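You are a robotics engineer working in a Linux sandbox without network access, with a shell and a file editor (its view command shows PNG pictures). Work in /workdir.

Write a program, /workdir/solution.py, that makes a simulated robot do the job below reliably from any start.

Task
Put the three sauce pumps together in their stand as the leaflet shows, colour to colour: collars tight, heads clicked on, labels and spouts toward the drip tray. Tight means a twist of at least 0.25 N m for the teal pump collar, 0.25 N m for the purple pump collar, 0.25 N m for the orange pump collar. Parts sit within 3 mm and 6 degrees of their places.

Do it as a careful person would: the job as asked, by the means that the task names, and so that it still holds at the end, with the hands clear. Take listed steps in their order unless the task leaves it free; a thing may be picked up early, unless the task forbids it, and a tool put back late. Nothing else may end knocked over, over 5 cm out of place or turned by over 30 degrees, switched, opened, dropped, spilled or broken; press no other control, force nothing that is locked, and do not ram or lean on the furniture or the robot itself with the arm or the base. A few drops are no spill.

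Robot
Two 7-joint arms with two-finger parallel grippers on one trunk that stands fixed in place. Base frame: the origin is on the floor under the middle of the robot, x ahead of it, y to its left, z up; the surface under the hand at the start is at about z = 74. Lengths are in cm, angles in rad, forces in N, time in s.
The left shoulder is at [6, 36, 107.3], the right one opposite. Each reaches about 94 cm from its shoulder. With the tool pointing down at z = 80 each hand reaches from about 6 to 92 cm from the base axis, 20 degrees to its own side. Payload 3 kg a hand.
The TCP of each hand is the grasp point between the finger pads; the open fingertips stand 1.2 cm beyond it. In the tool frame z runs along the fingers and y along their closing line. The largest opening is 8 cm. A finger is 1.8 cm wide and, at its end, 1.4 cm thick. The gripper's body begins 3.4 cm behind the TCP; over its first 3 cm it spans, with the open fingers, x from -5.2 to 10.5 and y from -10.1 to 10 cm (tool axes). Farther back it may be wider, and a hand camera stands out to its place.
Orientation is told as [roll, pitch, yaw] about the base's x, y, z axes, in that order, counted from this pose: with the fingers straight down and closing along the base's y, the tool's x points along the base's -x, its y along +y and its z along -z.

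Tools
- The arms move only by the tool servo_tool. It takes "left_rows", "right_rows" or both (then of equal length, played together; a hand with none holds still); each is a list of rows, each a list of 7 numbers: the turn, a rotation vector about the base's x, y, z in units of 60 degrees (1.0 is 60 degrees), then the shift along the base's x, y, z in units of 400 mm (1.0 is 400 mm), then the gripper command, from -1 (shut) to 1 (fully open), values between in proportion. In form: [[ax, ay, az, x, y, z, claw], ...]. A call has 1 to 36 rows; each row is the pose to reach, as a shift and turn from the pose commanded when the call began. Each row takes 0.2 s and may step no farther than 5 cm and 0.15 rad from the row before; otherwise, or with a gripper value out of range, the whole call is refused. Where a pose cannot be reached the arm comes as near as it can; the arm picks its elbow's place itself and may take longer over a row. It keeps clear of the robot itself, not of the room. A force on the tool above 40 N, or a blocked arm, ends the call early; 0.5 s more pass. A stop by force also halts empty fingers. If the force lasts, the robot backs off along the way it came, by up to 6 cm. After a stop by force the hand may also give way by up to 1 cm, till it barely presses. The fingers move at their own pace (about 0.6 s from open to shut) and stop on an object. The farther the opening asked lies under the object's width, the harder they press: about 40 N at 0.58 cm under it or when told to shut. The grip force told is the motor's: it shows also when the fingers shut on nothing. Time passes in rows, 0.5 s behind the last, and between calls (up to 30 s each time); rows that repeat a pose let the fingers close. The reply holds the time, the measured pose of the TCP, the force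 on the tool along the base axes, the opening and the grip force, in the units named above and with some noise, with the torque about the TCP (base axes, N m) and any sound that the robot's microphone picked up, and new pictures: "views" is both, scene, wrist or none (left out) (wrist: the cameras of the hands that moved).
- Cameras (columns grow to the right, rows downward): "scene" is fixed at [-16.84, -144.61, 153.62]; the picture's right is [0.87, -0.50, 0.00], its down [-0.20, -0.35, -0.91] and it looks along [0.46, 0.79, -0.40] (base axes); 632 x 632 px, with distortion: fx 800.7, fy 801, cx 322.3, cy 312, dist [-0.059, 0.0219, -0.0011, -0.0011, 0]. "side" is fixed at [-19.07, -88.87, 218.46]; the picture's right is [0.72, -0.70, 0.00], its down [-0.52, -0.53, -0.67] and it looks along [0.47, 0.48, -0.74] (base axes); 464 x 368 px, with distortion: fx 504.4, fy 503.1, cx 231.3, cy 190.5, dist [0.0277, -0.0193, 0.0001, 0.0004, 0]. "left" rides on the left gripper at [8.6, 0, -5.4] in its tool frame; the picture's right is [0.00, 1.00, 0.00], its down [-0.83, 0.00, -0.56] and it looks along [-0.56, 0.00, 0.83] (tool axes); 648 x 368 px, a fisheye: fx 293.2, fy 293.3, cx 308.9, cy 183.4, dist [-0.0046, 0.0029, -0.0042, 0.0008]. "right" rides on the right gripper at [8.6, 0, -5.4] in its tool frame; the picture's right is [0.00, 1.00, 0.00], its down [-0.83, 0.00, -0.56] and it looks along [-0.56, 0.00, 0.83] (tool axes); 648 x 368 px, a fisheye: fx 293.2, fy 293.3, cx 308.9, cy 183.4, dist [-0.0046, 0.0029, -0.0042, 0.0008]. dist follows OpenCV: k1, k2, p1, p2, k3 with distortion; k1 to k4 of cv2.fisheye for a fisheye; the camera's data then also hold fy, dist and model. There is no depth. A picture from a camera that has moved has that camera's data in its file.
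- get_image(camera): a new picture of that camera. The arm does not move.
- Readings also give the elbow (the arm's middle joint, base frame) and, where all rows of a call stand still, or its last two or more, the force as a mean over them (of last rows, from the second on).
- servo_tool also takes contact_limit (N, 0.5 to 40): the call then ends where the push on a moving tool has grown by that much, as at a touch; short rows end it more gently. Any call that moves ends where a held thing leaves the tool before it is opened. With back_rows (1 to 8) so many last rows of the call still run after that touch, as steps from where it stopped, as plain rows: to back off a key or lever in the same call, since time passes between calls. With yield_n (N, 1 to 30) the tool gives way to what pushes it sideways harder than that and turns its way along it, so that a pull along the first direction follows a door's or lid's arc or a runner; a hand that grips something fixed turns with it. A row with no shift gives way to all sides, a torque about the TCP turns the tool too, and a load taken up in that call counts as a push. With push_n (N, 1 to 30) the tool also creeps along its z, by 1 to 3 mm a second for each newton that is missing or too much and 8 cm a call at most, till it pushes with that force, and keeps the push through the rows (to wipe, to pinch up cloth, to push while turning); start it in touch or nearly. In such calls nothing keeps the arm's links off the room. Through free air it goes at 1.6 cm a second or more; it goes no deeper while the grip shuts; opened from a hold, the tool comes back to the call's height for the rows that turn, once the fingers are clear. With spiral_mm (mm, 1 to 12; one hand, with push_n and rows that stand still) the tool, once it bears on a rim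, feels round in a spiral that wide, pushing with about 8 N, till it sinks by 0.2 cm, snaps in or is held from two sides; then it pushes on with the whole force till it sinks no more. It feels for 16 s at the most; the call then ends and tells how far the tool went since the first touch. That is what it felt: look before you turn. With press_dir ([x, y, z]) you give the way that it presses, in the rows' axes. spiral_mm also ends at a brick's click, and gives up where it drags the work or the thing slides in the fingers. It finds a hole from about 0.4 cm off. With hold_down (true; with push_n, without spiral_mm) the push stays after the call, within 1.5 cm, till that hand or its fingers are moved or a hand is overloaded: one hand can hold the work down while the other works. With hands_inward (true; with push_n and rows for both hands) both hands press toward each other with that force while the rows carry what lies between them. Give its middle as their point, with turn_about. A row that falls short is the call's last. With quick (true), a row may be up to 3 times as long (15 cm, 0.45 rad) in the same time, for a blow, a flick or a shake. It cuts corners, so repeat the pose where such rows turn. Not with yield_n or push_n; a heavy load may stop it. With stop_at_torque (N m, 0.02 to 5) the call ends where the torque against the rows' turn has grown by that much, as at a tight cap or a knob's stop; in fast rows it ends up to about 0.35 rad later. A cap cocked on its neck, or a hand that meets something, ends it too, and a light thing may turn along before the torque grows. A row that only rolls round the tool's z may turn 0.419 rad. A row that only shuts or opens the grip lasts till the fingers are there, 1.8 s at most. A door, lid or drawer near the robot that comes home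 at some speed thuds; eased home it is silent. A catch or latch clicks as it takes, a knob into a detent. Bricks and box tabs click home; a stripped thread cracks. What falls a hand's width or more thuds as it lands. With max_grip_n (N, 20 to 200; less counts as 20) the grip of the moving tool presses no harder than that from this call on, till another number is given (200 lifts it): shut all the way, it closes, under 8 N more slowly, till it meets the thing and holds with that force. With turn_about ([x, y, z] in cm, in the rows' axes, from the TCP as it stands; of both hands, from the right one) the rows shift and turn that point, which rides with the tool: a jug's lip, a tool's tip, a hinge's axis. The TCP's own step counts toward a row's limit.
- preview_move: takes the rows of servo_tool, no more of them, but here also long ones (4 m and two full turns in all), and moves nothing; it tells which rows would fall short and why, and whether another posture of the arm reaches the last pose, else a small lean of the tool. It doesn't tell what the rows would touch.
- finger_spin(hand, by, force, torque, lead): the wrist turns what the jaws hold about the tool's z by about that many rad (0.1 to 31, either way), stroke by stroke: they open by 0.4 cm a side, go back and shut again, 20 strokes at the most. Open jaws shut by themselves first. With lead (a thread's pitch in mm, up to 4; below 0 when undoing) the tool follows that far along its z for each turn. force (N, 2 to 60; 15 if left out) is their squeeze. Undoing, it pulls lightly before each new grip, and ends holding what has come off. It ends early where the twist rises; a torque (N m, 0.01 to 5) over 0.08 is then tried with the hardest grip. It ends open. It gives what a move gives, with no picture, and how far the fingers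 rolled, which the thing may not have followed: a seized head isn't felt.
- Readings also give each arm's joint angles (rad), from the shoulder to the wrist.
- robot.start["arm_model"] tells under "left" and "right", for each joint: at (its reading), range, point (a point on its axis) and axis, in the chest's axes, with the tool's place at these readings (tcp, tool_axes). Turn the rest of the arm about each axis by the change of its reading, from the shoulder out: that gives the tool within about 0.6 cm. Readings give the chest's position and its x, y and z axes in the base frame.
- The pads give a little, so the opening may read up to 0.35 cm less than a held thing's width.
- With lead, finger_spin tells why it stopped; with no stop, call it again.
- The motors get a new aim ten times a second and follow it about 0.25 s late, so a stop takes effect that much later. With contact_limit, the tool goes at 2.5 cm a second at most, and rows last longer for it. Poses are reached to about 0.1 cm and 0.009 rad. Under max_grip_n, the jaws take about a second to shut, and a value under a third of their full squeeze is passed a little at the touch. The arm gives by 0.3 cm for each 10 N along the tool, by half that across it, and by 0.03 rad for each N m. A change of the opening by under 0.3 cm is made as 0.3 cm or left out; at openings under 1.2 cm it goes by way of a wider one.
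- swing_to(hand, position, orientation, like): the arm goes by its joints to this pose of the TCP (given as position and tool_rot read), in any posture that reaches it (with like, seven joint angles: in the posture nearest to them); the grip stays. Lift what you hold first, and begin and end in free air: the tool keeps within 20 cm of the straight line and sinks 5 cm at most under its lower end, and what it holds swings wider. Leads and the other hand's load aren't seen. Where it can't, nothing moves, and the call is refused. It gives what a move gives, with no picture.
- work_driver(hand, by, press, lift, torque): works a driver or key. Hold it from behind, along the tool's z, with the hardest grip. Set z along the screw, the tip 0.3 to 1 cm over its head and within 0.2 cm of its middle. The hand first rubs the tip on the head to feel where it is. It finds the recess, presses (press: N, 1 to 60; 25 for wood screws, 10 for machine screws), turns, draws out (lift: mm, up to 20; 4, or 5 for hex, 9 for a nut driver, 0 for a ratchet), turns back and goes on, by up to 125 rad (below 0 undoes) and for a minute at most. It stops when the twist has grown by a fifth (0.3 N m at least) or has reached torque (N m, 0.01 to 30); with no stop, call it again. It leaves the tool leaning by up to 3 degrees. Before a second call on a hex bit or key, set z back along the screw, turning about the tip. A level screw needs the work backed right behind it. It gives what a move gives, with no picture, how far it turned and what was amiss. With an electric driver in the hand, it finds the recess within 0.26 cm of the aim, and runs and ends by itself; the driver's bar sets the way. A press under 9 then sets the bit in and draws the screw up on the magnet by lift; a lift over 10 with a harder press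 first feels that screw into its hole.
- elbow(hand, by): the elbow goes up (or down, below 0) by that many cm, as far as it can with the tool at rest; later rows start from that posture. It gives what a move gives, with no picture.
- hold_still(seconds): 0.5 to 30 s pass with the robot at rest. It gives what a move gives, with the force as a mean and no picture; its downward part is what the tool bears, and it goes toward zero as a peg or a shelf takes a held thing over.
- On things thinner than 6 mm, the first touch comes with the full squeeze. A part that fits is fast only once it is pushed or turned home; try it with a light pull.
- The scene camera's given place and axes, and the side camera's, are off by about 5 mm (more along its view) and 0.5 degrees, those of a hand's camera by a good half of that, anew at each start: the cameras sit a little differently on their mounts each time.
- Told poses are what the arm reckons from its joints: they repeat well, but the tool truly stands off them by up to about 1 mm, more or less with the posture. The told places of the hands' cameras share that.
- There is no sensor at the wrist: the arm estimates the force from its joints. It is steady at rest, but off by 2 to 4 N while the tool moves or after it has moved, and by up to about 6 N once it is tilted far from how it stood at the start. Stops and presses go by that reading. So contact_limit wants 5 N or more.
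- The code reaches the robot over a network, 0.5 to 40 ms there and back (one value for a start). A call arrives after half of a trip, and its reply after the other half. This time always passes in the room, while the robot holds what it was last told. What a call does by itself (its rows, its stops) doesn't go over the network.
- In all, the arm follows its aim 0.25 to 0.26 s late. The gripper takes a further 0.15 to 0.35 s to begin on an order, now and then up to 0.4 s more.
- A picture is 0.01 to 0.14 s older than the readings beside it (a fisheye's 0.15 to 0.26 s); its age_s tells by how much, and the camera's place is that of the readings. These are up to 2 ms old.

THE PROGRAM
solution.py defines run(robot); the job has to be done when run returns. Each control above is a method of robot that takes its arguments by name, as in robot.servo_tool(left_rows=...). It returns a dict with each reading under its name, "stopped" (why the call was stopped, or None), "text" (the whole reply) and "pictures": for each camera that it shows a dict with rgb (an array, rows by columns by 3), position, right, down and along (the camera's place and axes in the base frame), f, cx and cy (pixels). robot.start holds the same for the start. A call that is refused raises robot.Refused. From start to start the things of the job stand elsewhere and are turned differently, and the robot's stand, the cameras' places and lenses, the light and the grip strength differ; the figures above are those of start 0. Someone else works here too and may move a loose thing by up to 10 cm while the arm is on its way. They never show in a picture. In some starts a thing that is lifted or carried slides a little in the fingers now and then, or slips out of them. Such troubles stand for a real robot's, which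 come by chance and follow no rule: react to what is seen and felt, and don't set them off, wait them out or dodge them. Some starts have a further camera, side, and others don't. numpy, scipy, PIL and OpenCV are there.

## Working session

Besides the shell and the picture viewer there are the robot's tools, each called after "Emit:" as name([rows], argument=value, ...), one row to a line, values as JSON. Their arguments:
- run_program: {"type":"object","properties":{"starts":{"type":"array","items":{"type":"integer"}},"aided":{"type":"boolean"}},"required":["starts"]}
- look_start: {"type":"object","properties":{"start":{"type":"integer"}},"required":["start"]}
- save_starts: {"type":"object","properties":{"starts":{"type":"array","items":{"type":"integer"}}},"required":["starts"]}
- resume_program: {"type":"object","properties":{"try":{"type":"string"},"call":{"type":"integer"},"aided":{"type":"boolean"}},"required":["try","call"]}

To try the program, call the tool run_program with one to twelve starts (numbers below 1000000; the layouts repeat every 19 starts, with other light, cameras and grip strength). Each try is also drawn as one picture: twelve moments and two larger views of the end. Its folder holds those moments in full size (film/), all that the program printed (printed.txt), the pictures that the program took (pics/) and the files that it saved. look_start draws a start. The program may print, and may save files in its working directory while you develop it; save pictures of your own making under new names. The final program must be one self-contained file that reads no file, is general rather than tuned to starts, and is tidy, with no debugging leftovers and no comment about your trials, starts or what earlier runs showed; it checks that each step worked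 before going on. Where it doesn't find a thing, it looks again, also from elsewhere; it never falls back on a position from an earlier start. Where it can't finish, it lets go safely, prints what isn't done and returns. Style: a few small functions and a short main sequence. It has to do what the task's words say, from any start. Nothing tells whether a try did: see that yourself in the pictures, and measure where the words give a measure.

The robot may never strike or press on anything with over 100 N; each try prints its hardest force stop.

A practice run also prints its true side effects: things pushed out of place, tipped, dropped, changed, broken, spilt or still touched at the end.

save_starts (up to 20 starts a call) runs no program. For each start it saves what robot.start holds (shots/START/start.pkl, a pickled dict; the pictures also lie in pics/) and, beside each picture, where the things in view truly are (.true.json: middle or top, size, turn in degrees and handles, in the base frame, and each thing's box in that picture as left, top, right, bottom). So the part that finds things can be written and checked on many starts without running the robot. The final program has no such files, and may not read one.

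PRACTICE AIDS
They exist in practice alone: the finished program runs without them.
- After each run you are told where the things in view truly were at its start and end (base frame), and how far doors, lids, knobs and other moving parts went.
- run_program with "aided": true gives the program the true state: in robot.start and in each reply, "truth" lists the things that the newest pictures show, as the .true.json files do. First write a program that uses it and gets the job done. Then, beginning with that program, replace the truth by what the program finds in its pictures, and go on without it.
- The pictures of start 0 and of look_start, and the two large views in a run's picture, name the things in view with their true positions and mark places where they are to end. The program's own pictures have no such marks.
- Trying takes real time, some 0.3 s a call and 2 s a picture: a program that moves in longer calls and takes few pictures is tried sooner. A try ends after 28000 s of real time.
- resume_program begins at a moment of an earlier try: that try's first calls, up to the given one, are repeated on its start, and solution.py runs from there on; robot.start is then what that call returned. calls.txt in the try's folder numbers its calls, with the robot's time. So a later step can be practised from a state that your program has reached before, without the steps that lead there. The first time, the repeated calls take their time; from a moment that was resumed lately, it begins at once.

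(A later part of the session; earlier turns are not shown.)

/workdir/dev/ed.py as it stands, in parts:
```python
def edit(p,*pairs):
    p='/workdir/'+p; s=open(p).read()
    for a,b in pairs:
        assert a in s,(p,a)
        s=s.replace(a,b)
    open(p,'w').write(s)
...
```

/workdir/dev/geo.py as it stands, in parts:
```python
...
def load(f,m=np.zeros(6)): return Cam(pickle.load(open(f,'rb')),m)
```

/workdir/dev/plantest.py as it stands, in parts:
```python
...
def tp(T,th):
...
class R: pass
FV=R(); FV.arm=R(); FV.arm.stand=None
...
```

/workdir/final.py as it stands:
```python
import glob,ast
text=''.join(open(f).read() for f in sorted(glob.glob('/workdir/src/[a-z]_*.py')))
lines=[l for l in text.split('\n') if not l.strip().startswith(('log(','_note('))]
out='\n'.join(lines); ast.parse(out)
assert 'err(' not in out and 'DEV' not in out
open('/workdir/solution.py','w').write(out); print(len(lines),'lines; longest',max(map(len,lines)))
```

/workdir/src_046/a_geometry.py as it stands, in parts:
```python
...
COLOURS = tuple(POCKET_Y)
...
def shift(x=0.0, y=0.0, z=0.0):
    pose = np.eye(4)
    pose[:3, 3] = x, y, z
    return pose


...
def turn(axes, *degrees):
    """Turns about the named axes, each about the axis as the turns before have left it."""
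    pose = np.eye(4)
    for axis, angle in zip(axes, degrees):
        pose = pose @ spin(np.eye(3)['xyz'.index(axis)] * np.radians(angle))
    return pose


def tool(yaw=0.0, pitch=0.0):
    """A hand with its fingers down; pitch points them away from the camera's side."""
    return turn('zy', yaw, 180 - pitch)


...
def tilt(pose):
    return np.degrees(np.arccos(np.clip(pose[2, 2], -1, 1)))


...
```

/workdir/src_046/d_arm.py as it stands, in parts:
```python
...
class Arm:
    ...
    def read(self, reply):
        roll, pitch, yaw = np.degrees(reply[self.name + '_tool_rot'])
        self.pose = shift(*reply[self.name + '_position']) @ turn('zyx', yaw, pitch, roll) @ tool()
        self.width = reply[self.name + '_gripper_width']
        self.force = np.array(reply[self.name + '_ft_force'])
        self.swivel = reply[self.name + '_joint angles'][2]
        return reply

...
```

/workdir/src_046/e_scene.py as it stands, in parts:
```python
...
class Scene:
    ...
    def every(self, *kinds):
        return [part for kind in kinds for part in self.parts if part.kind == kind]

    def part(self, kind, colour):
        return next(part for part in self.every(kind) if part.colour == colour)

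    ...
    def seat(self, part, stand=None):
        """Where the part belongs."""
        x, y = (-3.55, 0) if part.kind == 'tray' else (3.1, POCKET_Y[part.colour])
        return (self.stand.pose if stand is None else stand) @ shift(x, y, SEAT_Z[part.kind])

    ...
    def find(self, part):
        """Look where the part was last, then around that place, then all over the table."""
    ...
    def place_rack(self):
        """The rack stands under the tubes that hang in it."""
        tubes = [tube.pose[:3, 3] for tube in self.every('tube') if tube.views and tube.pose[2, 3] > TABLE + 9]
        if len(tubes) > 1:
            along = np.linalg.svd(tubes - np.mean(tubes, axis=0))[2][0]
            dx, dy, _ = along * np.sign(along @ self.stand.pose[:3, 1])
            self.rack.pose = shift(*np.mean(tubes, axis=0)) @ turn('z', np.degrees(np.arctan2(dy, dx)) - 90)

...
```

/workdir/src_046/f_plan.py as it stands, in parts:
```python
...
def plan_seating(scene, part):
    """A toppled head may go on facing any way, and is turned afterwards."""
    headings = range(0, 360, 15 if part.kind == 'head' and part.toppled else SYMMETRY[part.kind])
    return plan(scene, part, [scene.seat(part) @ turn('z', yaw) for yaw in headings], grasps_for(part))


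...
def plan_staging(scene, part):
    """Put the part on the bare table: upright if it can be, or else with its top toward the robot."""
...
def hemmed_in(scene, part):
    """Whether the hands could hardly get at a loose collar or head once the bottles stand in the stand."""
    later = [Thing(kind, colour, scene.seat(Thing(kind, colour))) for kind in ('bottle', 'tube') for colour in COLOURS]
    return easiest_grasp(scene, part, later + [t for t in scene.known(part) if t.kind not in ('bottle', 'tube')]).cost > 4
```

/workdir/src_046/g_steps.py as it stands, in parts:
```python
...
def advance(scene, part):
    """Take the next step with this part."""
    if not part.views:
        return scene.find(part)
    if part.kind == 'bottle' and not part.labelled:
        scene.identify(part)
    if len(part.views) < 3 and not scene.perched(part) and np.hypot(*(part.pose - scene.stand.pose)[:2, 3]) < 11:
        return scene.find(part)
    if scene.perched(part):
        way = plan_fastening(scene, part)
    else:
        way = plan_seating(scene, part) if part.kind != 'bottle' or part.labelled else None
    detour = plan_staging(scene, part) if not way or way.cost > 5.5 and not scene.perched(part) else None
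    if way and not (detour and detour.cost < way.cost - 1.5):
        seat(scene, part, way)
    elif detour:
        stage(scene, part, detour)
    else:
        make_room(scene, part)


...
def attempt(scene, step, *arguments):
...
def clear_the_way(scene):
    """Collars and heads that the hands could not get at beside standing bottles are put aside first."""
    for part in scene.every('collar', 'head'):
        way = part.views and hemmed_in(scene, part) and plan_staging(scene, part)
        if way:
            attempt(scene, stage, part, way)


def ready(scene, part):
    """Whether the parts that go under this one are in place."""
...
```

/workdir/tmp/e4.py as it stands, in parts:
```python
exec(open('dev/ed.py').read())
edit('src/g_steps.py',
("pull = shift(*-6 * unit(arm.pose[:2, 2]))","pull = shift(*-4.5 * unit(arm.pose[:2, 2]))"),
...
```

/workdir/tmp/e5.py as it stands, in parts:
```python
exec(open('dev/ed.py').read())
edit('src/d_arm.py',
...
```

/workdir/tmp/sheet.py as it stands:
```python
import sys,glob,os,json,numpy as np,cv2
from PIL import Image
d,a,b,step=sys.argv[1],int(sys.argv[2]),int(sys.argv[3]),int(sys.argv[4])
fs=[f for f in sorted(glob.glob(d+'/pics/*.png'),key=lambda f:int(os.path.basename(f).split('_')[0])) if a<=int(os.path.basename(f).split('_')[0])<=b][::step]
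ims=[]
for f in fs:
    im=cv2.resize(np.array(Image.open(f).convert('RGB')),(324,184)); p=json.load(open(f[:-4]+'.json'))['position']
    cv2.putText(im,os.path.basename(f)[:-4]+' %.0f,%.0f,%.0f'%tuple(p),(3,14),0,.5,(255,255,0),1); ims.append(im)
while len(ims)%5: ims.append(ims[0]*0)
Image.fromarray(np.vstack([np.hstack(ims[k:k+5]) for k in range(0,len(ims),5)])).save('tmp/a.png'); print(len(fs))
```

View /workdir/tmp/a.png

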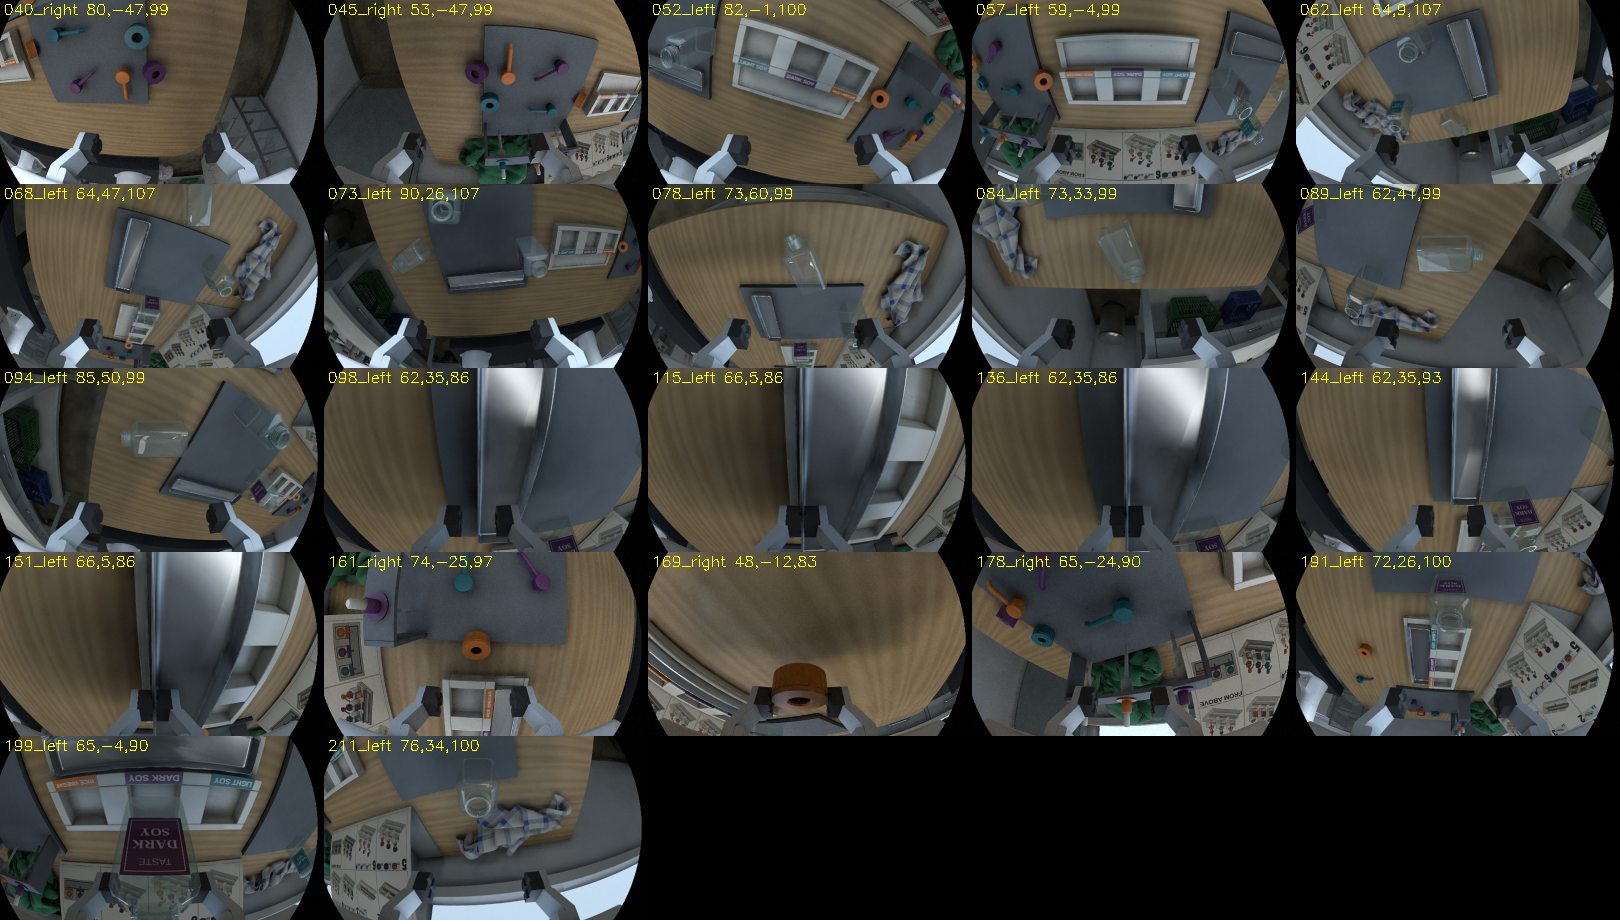

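```bash
cd /workdir && python tmp/sheet.py runs/047_start212 225 362 2
```

```text
23
```

View /workdir/tmp/a.png

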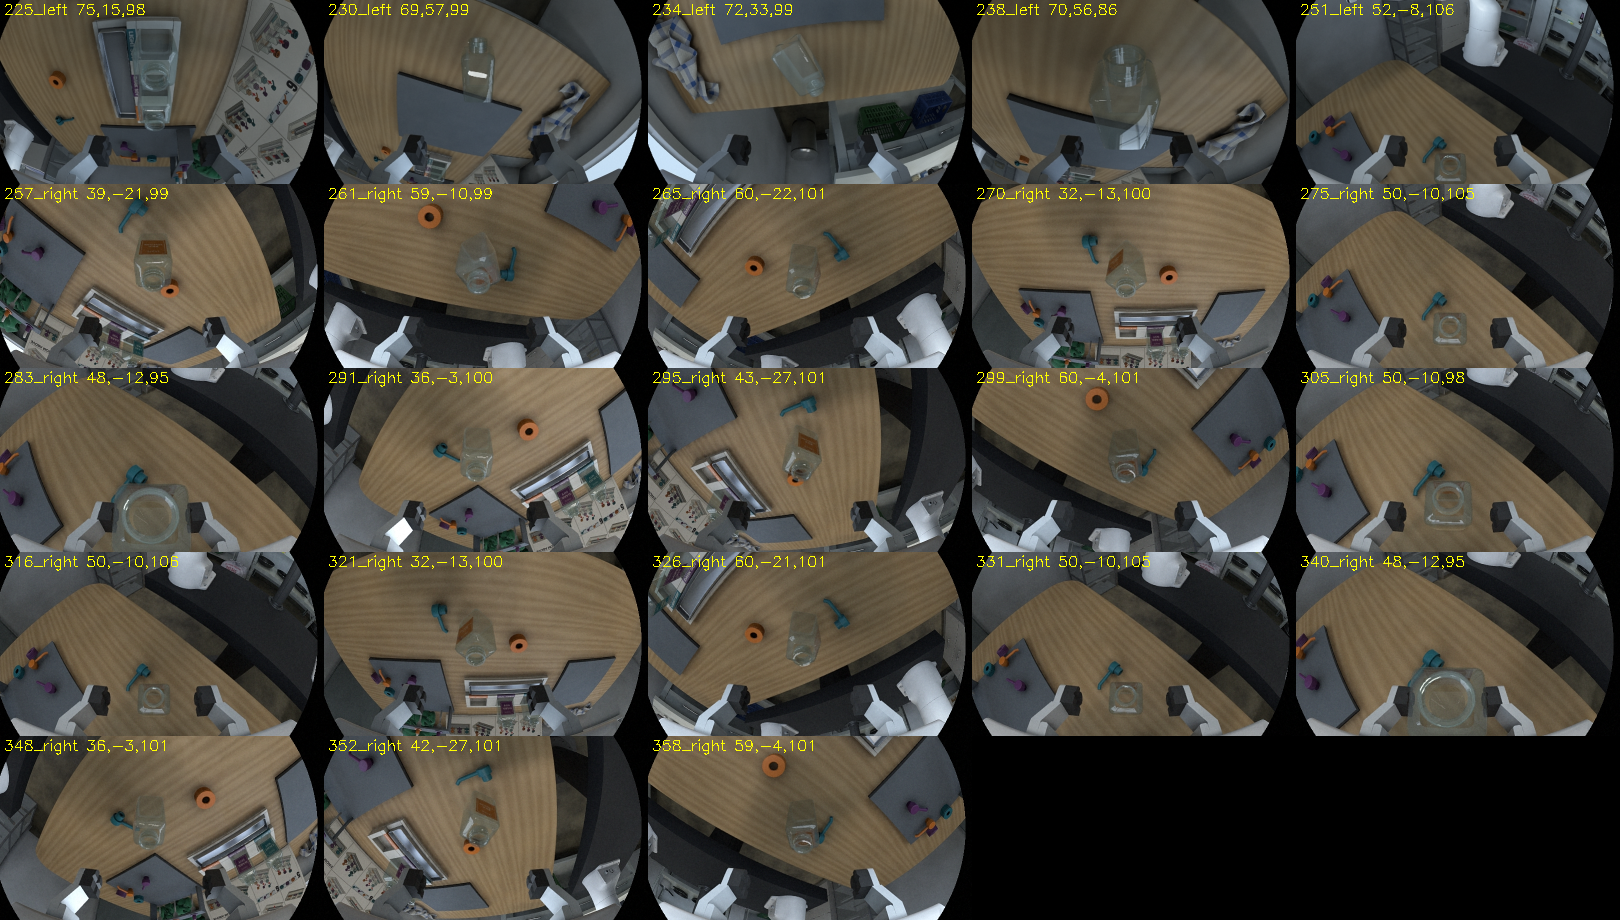

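```bash
cd /workdir && export OMP_NUM_THREADS=1 OPENBLAS_NUM_THREADS=1 && sed -n 178,192p runs/047_start212/calls.txt | cut -c1-100; cat > tmp/ghost.py <<'E'
import sys; sys.argv=[sys.argv[0],'[]']
exec(open('/workdir/dev/plantest.py').read())
s=3
T=pickle.load(open(f'/workdir/data/truth{s}.pkl','rb')); r=R(); r.start=pickle.load(open(f'/workdir/shots/{s}/start.pkl','rb'))
sc=Scene(r)
for b,c in zip(sc.every('bottle'),COLOURS): b.colour=c
for th in [sc.stand]+sc.parts: th.pose=tp(T,th); th.views=[FV]
sc.leaflet.pose=sc.stand.pose; sc.place_rack(); sc.stand.pose=shift(71.4,-3.8,74)
for p in sc.every('tray','bottle'): p.pose=sc.seat(p); p.seated=True
b=sc.part('bottle','orange'); b.seated=False; b.pose=shift(46.7,-13.5,74)@turn('z',44)
sc.part('collar','orange').pose=shift(51.9,-3.3,74); h=sc.part('head','teal')
for name,pose in (('on the table',shift(46,-22,74)@turn('z',200)),('in the air a',shift(48,-20,93)),('in the air b',shift(50,-17,93)),('in the air c',shift(46,-22,93))):
    h.pose=pose; w=plan_seating(sc,b); d=plan_staging(sc,b)
    print(name,'seat',w and (round(w.cost,1),w.arm.name,round(tilt(w.grasp.pose@tool()))),'stage',d and (round(d.cost,1),d.arm.name,round(tilt(d.grasp.pose@tool()))))
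E
python tmp/ghost.py
```

```text
178 395.0 s servo_tool
179 395.0 s get_image
180 396.4 s servo_tool
181 396.4 s get_image
182 397.6 s servo_tool
183 399.6 s servo_tool
184 401.5 s servo_tool
185 403.1 s servo_tool
186 408.6 s servo_tool
187 408.6 s get_image
188 409.8 s servo_tool
189 412.8 s servo_tool
190 413.9 s servo_tool
191 416.1 s servo_tool
192 416.1 s get_image
on the table seat (np.float64(2.3), 'right', 0) stage (np.float64(0.9), 'right', 0)
in the air a seat (np.float64(5.9), 'right', 20) stage (np.float64(2.7), 'left', 20)
in the air b seat None stage (np.float64(4.1), 'left', 30)
in the air c seat (np.float64(4.8), 'right', 0) stage (np.float64(1.7), 'left', 0)
```

```bash
cd /workdir && export OMP_NUM_THREADS=1 OPENBLAS_NUM_THREADS=1 && cat > tmp/e6.py <<'E'
exec(open('dev/ed.py').read())
edit('src/g_steps.py',
('''    """Take the next step with this part."""
    if not part.views:
        return scene.find(part)
''','''    """Take the next step with this part, once it is known where it is and where any dropped part has ended up."""
    for other in [part] + [other for other in scene.parts if other.pose is not None and not other.seated]:
        if not other.views:
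            return scene.find(other)
'''),
('''    for part in scene.every('collar', 'head'):
        way = part.views and hemmed_in(scene, part) and plan_staging(scene, part)
        if way:
            attempt(scene, stage, part, way)
''','''    for part in scene.every('collar', 'head'):
        for _ in range(3):
            way = part.views and hemmed_in(scene, part) and plan_staging(scene, part)
            if not way or attempt(scene, stage, part, way):
                break
            attempt(scene, Scene.find, part)
'''))
E
python tmp/e6.py; ./build.sh dev/hooks.py
```

```text
1570 solution.py
```

Emit:
run_program(starts=[212])

```text
start 212: the program ran to its end; ended at 1058 s after 475 calls; force stops 0; side effects: none; picture: runs/048_start212/film.png
truly, at the start (base frame, cm): teal tasting bottle middle [85.4, 31.7, 80.6], turned -12.0 degrees; teal pump tube middle [82.8, -41.8, 82.8], turned 90.0 degrees; purple tasting bottle middle [73.1, 15.8, 80.6], turned -174.0 degrees; purple pump tube middle [82.8, -26.2, 82.8], turned 90.0 degrees; orange tasting bottle middle [73.6, 45.6, 76.6], turned -158.0 degrees; orange pump tube middle [82.8, -34.0, 82.8], turned 90.0 degrees; steel drip tray middle [64.3, 26.3, 76.0], turned -89.0 degrees; teal pump collar middle [73.2, -44.7, 76.2], turned -49.0 degrees; teal pump head middle [75.2, -32.5, 76.5], turned -2.0 degrees; purple pump collar middle [66.2, -47.2, 75.7], turned 73.0 degrees; purple pump head middle [65.3, -33.4, 76.5], turned 34.0 degrees; orange pump collar middle [73.2, -21.4, 76.0], turned 106.0 degrees; orange pump head middle [63.9, -41.8, 76.5], turned -90.0 degrees; grey parts board middle [72.3, -34.0, 79.6], turned -90.0 degrees; pump stand middle [72.0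, -4.0, 75.5], turned -90.0 degrees; grey bottle board middle [73.3, 26.4, 74.6], turned -89.0 degrees
truly, at the end (base frame, cm): teal tasting bottle middle [75.2, 4.5, 80.4], turned -90.0 degrees; teal pump tube middle [75.2, 4.5, 83.4], turned 121.0 degrees; purple tasting bottle middle [75.1, -4.0, 80.4], turned -91.0 degrees; purple pump tube middle [75.1, -4.0, 83.4], turned 98.0 degrees; orange tasting bottle middle [75.1, -12.5, 80.4], turned -90.0 degrees; orange pump tube middle [75.1, -12.5, 83.4], turned 110.0 degrees; steel drip tray middle [68.5, -4.1, 75.8], turned -90.0 degrees; teal pump collar middle [75.2, 4.5, 85.4], turned 147.0 degrees; teal pump head middle [72.9, 4.5, 89.9], turned -90.0 degrees; purple pump collar middle [75.1, -4.0, 85.4], turned -161.0 degrees; purple pump head middle [72.8, -3.9, 89.9], turned -91.0 degrees; orange pump collar middle [75.1, -12.5, 85.4], turned -154.0 degrees; orange pump head middle [72.7, -12.5, 89.9], turned -89.0 degrees; grey parts board middle [72.3, -34.0, 79.6], turned -90.0 degrees
All three pumps stand assembled.
```

```bash
cd /workdir; grep -v "confirm\|refit\|   stand\|   under\|   grip" runs/048_start212/log.txt | cut -c1-170 | sed -n 1,95p
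```

```text
   0.0 c2 v2 stand 0.82 [72.29 -4.16 75.5 ] yaw -0.1 tilt 0.0
  19.2 c11 v6 calibrated right [72.1  -4.06 75.5 ] yaw 0.0 tilt 0.0 [ 0.24 -0.08 -0.16 -0.01 -0.06 -0.07] 0.9440842583767561
  23.9 c14 v7       [right p=[ 81.15 -33.15 100.03] w=8.01 F=[-1.2  0.  -0.2]] ['right hand out of reach, approached as far as the arm can: row 1']
  23.9 c14 v7    elbow 0.319 [-0.145, 0.833, 0.319, 1.016, -0.236, 1.393, -3.119]
  37.8 c22 v11 scan orange collar 0.91 [ 73.21 -21.38  76.07] yaw -3.4 tilt 35.9
  52.2 c30 v15   near orange collar 0.9 [ 73.23 -21.42  76.03] yaw 112.3 tilt 37.4
  52.2 c30 v15 scan purple collar 0.9 [ 66.2  -47.29  75.78] yaw -125.8 tilt 24.4
  68.8 c38 v19   near purple collar 0.89 [ 66.18 -47.29  75.86] yaw 5.7 tilt 22.5
  68.8 c38 v19 scan teal collar 0.91 [ 73.25 -44.75  76.2 ] yaw 10.5 tilt 0.0
  68.8 c38 v19 scan orange head 0.93 [ 63.93 -41.87  76.5 ] yaw -0.3 tilt 0.0
  68.8 c38 v19 scan purple head 0.96 [ 65.36 -33.42  76.5 ] yaw 124.1 tilt 0.0
  68.8 c38 v19 scan teal head 0.95 [ 75.23 -32.51  76.5 ] yaw 87.7 tilt 0.0
  68.8 c38 v19 scan orange tube 0.69 [ 82.81 -34.13  82.8 ] yaw 145.0 tilt 0.0
  68.8 c38 v19 scan purple tube 0.86 [ 82.82 -26.26  82.8 ] yaw 5.3 tilt 0.0
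  68.8 c38 v19 scan teal tube 0.88 [ 82.84 -41.89  82.8 ] yaw 13.1 tilt 0.0
  96.9 c47 v23 calibrated left [72.11 -3.94 75.5 ] yaw 0.0 tilt 0.0 [-0.07 -0.21  0.2  -0.14  0.25  0.07] 0.9395425830631693
 114.4 c57 v28 scan bottle 0.79 [85.49 31.74 80.6 ] yaw 79.1 tilt 0.0
 114.4 c57 v28 scan bottle 0.76 [73.13 15.92 80.6 ] yaw 97.1 tilt 0.0
 114.4 c57 v28 scan bottle 0.79 [73.76 45.59 76.55] yaw 111.5 tilt 90.0
 130.6 c64 v31       [left p=[73.38 50.96 93.94] w=8.01 F=[ 0.9 -0.5  1.2]] ['left hand out of reach, approached as far as the arm can: row 1']
 130.6 c64 v31    elbow 0.38 [-0.546, 0.609, 0.38, 1.587, -0.169, 1.004, -1.703]
 134.7 c66 v32   near bottle 0.9 [73.72 45.58 76.56] yaw 112.1 tilt 90.0
 134.7 c66 v32 scan tray 0.76 [64.38 26.32 76.  ] yaw 0.9 tilt 0.0
 134.7 c66 v32 label teal 0.81
 134.7 c66 v32 label purple 0.9
 152.6 c74 v36 label teal 0.01
 152.6 c74 v36 seat tray left 3.5 (array([0., 0., 0.]), np.float64(-89.1399587833044)) (array([-0., -0.,  0.]), np.float64(-89.9771009843389))
 165.2 c81 v38    feel 0.01 [0.9 0.  2. ]
 171.0 c84 v39    in hand 0.67 0.67 0.21 [ 0.   -0.04 -0.1   0.13 -0.53  0.06] was [68.55 -3.98 79.09] yaw 0.1 tilt 0.3 now [68.5  -4.   79.19] yaw 0.0 tilt 0.5
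 175.0 c86 v39    feel 0.05 [ 0.1 -0.3  2.1]
 178.6 c89 v40    let go 0.61 [-0.15  0.03 -0.    0.19  0.72 -0.08] [68.5  -4.04 75.85] yaw -0.0 tilt 0.7
 178.6 c89 v40 DONE tray [68.5  -4.04 75.85] yaw -0.0 tilt 0.7
 178.6 c89 v40 stage orange collar right 3.7 (array([-0.45,  0.02,  0.  ]), np.float64(96.81734560113776)) [53.11 -3.94 74.  ]
 195.6 c96 v42    feel -0.0 [-1.8  0.4 -0.4]
 197.5 c97 v42    feel -0.02 [-1.1  0.2 -0.5]
 204.0 c100 v43    in hand 0.45 0.6 0.12 [-0.    0.01 -0.02  0.03 -2.12  0.01] was [53.11 -4.02 78.  ] yaw 75.2 tilt 0.3 now [53.13 -3.98 78.02] yaw 75.1 tilt 2.0
 207.2 c102 v43    feel 0.06 [-0.8 -0.7  2. ]
 210.7 c105 v44    let go 0.86 [-0.06  0.03  0.01 -0.01  0.01  0.05] [53.08 -3.97 75.07] yaw 74.8 tilt 0.2
 210.7 c105 v44 stage teal head right 6.9 (array([-0.19, -0.33,  0.  ]), np.float64(-30.333301175474418)) [45.85  4.78 74.  ]
 230.3 c111 v46    feel -0.04 [-0.6  2.8  0.9]
 232.2 c112 v46    feel 0.03 [ 0.2  1.1 -0.1]
 240.2 c115 v47    in hand 0.11 0.19 1.11 [ -0.07  -0.01   0.75  -0.12 -12.66  -3.45] was [48.02  5.42 78.29] yaw -164.7 tilt 0.4 now [48.09  6.09 78.1 ] yaw -161.5 tilt 
 243.5 c117 v47    feel -0.04 [ 0.4 -0.5  2.1]
 246.9 c120 v48    let go 0.76 [-0.11 -0.14  0.01 -0.02  0.03  7.76] [48.11  5.87 75.28] yaw -156.9 tilt 0.4
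 246.9 c120 v48 seat purple bottle left 2.9 (array([-0.35, -0.04,  0.  ]), np.float64(-82.91700680628631)) (array([ 0.  , -0.35,  0.  ]), np.float64(0.022899015661124622)
 261.6 c127 v50    feel 0.05 [-0.6  1.5  1.1]
 263.5 c128 v50    feel -0.02 [0.6 0.6 1.4]
 271.3 c131 v51    in hand 0.89 0.89 0.11 [-0.04 -0.02  0.01  0.31 -0.26 -0.15] was [75.25 -3.93 83.99] yaw -0.0 tilt 0.2 now [75.3  -3.97 83.99] yaw -0.0 tilt 0.7
 275.4 c133 v51    feel 0.0 [-0.2  1.4  2.1]
 278.6 c136 v52    let go 0.82 [ 0.16  0.01  0.   -0.09 -0.75  0.05] [75.2  -3.94 80.4 ] yaw 0.1 tilt 0.8
 278.6 c136 v52 DONE purple bottle [75.2  -3.94 80.4 ] yaw 0.1 tilt 0.8
 278.6 c136 v52 seat teal bottle left 3.2 (array([-0.07, -0.34,  0.  ]), np.float64(-10.937285229655153)) (array([-0.35, -0.  ,  0.  ]), np.float64(-89.97710098433893))
 287.3 c142 v54    feel -0.04 [-0.3  0.   2.2]
 289.2 c143 v54    feel 0.0 [-1.1  0.2  2.7]
 296.9 c146 v55    in hand 0.66 0.66 0.24 [ 0.03  0.02  0.16 -0.17 -0.66  0.23] was [75.16  4.57 83.98] yaw -0.2 tilt 0.3 now [75.19  4.51 83.82] yaw -0.3 tilt 1.0
 301.0 c148 v55    feel -0.05 [-0.2  0.9 -0.6]
 304.2 c151 v56    let go 0.42 [ 0.03 -0.01  0.03 -0.18 -0.31 -2.32] [75.17  4.55 80.37] yaw -2.5 tilt 0.3
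 304.2 c151 v56 DONE teal bottle [75.17  4.55 80.37] yaw -2.5 tilt 0.3
 320.0 c159 v60 label teal 0.01
 320.0 c159 v60 stage bottle left 4.7 (array([-0.57, -0.23,  0.  ]), np.float64(-67.94315367829591)) [ 48.11 -12.95  74.  ]
 333.0 c165 v62    feel -0.07 [-0.8 -0.2  1.5]
 334.9 c166 v62    feel -0.01 [-1.   0.7  1.2]
 343.4 c169 v63    in hand 0.82 0.82 0.23 [-0.01  0.02 -0.02 -0.04 -1.46  0.02] was [ 48.07 -12.97  82.47] yaw 44.9 tilt 0.3 now [ 48.02 -13.05  82.47] yaw 44.9 tilt 1.8
 346.5 c171 v63    feel 0.04 [0.1 0.6 3.7]
 349.9 c174 v64    let go 0.86 [ 0.05  0.05 -0.01 -0.39  0.55  0.2 ] [ 48.14 -12.78  79.43] yaw 45.3 tilt 0.4
 362.0 c178 v65       [right p=[ 45.76 -10.45  93.95] w=8.01 F=[-0.2 -1.7  0.1]] ['right hand out of reach, approached as far as the arm can: row 1']
 362.0 c178 v65    elbow 1.154 [-0.565, -0.054, 1.154, 2.48, -0.026, 0.67, 1.389]
 366.9 c181 v66       [right p=[ 45.78 -15.14  93.96] w=8.01 F=[0.  0.9 2.1]] ['right hand out of reach, approached as far as the arm can: row 1']
 366.9 c181 v66    elbow 0.792 [-0.297, -0.143, 0.792, 2.588, 0.222, 0.602, -0.469]
 374.4 c185 v68 label orange 0.8
 374.4 c185 v68 seat orange bottle right 2.7 (array([-0., -0.,  0.]), np.float64(-44.9313516866946)) (array([0., 0., 0.]), np.float64(90.02289901566108))
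 376.7 c186 v68       [right p=[ 51.43 -11.87  93.99] w=8.01 F=[-0.9  0.4  1.3]] ['right hand out of reach, approached as far as the arm can: row 1']
 376.7 c186 v68    elbow 0.822 [-0.332, 0.169, 0.822, 2.276, -0.154, 0.822, -2.813]
 392.1 c193 v70    feel -0.07 [-0.6  0.   1.3]
 400.5 c196 v71    in hand 0.71 0.71 0.09 [ 0.   -0.03 -0.06  0.16  0.04 -0.15] was [ 75.2  -12.53  84.05] yaw -0.2 tilt 0.1 now [ 75.24 -12.54  84.12] yaw -0.0 tilt 0.3
 404.8 c198 v71    feel 0.02 [-1.  -0.2  2.4]
 407.8 c201 v72    let go 0.56 [ 0.07  0.06 -0.01 -0.24 -0.41  0.38] [ 75.24 -12.49  80.4 ] yaw 0.5 tilt 0.3
 407.8 c201 v72 DONE orange bottle [ 75.24 -12.49  80.4 ] yaw 0.5 tilt 0.3
 407.8 c201 v72 seat orange tube right 4.1 (array([ 0.03, -0.17,  0.  ]), np.float64(10.028761814023142)) (array([ 0.09, -0.15,  0.  ]), np.float64(30.022899015661075))
 418.9 c207 v74    feel -0.08 [-0.6 -0.8  1.2]
 420.8 c208 v74    feel 0.1 [-1.5 -0.5  0.8]
 426.5 c211 v75    in hand 0.72 0.72 0.17 [-0.01  0.03 -0.16  0.05 -0.02 -0.01] was [ 75.17 -12.55  93.79] yaw 165.1 tilt 0.3 now [ 75.14 -12.53  93.96] yaw 165.1 tilt 0.
 435.1 c213 v75    feel 0.06 [0.4 0.8 1. ]
 437.9 c216 v76    let go 0.6 [-0.04 -0.08  0.01 -0.02 -0.02 -0.02] [ 75.3  -12.55  83.46] yaw 165.2 tilt 0.2
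 437.9 c216 v76 DONE orange tube [ 75.3  -12.55  83.46] yaw 165.2 tilt 0.2
 437.9 c216 v76 seat purple tube right 4.4 (array([ 0.06, -0.16,  0.  ]), np.float64(20.290303781327488)) (array([ 0.09, -0.15,  0.  ]), np.float64(30.022899015661082))
 446.8 c222 v78    feel 0.05 [ 0.2 -1.   1.6]
 448.7 c223 v78    feel -0.04 [-0.1 -0.6  0.9]
 454.6 c226 v79    in hand 0.74 0.74 0.12 [-0.01  0.03 -0.11  0.07 -0.02 -0.02] was [75.23 -3.99 93.85] yaw 15.3 tilt 0.2 now [75.22 -3.98 93.97] yaw 15.3 tilt 0.2
 463.2 c228 v79    feel 0.0 [-0.4  0.   2.6]
 466.1 c231 v80    let go 0.75 [ 0.06  0.05 -0.01  0.19 -0.26 -0.27] [75.32 -4.05 83.39] yaw 15.0 tilt 0.1
 466.1 c231 v80 DONE purple tube [75.32 -4.05 83.39] yaw 15.0 tilt 0.1
 466.1 c231 v80 seat teal tube right 4.8 (array([ 0.08, -0.34,  0.  ]), np.float64(13.086810966450756)) (array([ 0.25, -0.25,  0.  ]), np.float64(45.022899015661096))
 475.9 c237 v82    feel -0.05 [-0.4  1.   1.9]
 477.8 c238 v82    feel 0.12 [0.4 0.9 1.6]
```

```bash
cd /workdir && python final.py && cp solution.py final_049.py && wc -l solution.py && awk '{ if (length($0)>m) m=length($0) } END {print m}' solution.py && grep -n -i -E "log\(|debug|truth|open\(|pickle|imwrite|save" solution.py; diff final_046.py solution.py; python -m py_compile solution.py && python -m pyflakes solution.py 2>&1 | head
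```

```text
1491 lines; longest 129
1490 solution.py
129
279:        red, green, blue = cv2.split(np.log(cv2.GaussianBlur(self.rgb.astype(np.float32), (0, 0), .8) + 5))
290:            logs = np.log(cv2.GaussianBlur(self.rgb.astype(np.float32), (0, 0), .6) + 10)
1382,1384c1382,1385
<     """Take the next step with this part."""
<     if not part.views:
<         return scene.find(part)
---
>     """Take the next step with this part, once it is known where it is and where any dropped part has ended up."""
>     for other in [part] + [other for other in scene.parts if other.pose is not None and not other.seated]:
>         if not other.views:
>             return scene.find(other)
1440,1442c1441,1445
<         way = part.views and hemmed_in(scene, part) and plan_staging(scene, part)
<         if way:
<             attempt(scene, stage, part, way)
---
>         for _ in range(3):
>             way = part.views and hemmed_in(scene, part) and plan_staging(scene, part)
>             if not way or attempt(scene, stage, part, way):
>                 break
>             attempt(scene, Scene.find, part)
python3.13: No module named pyflakes
```

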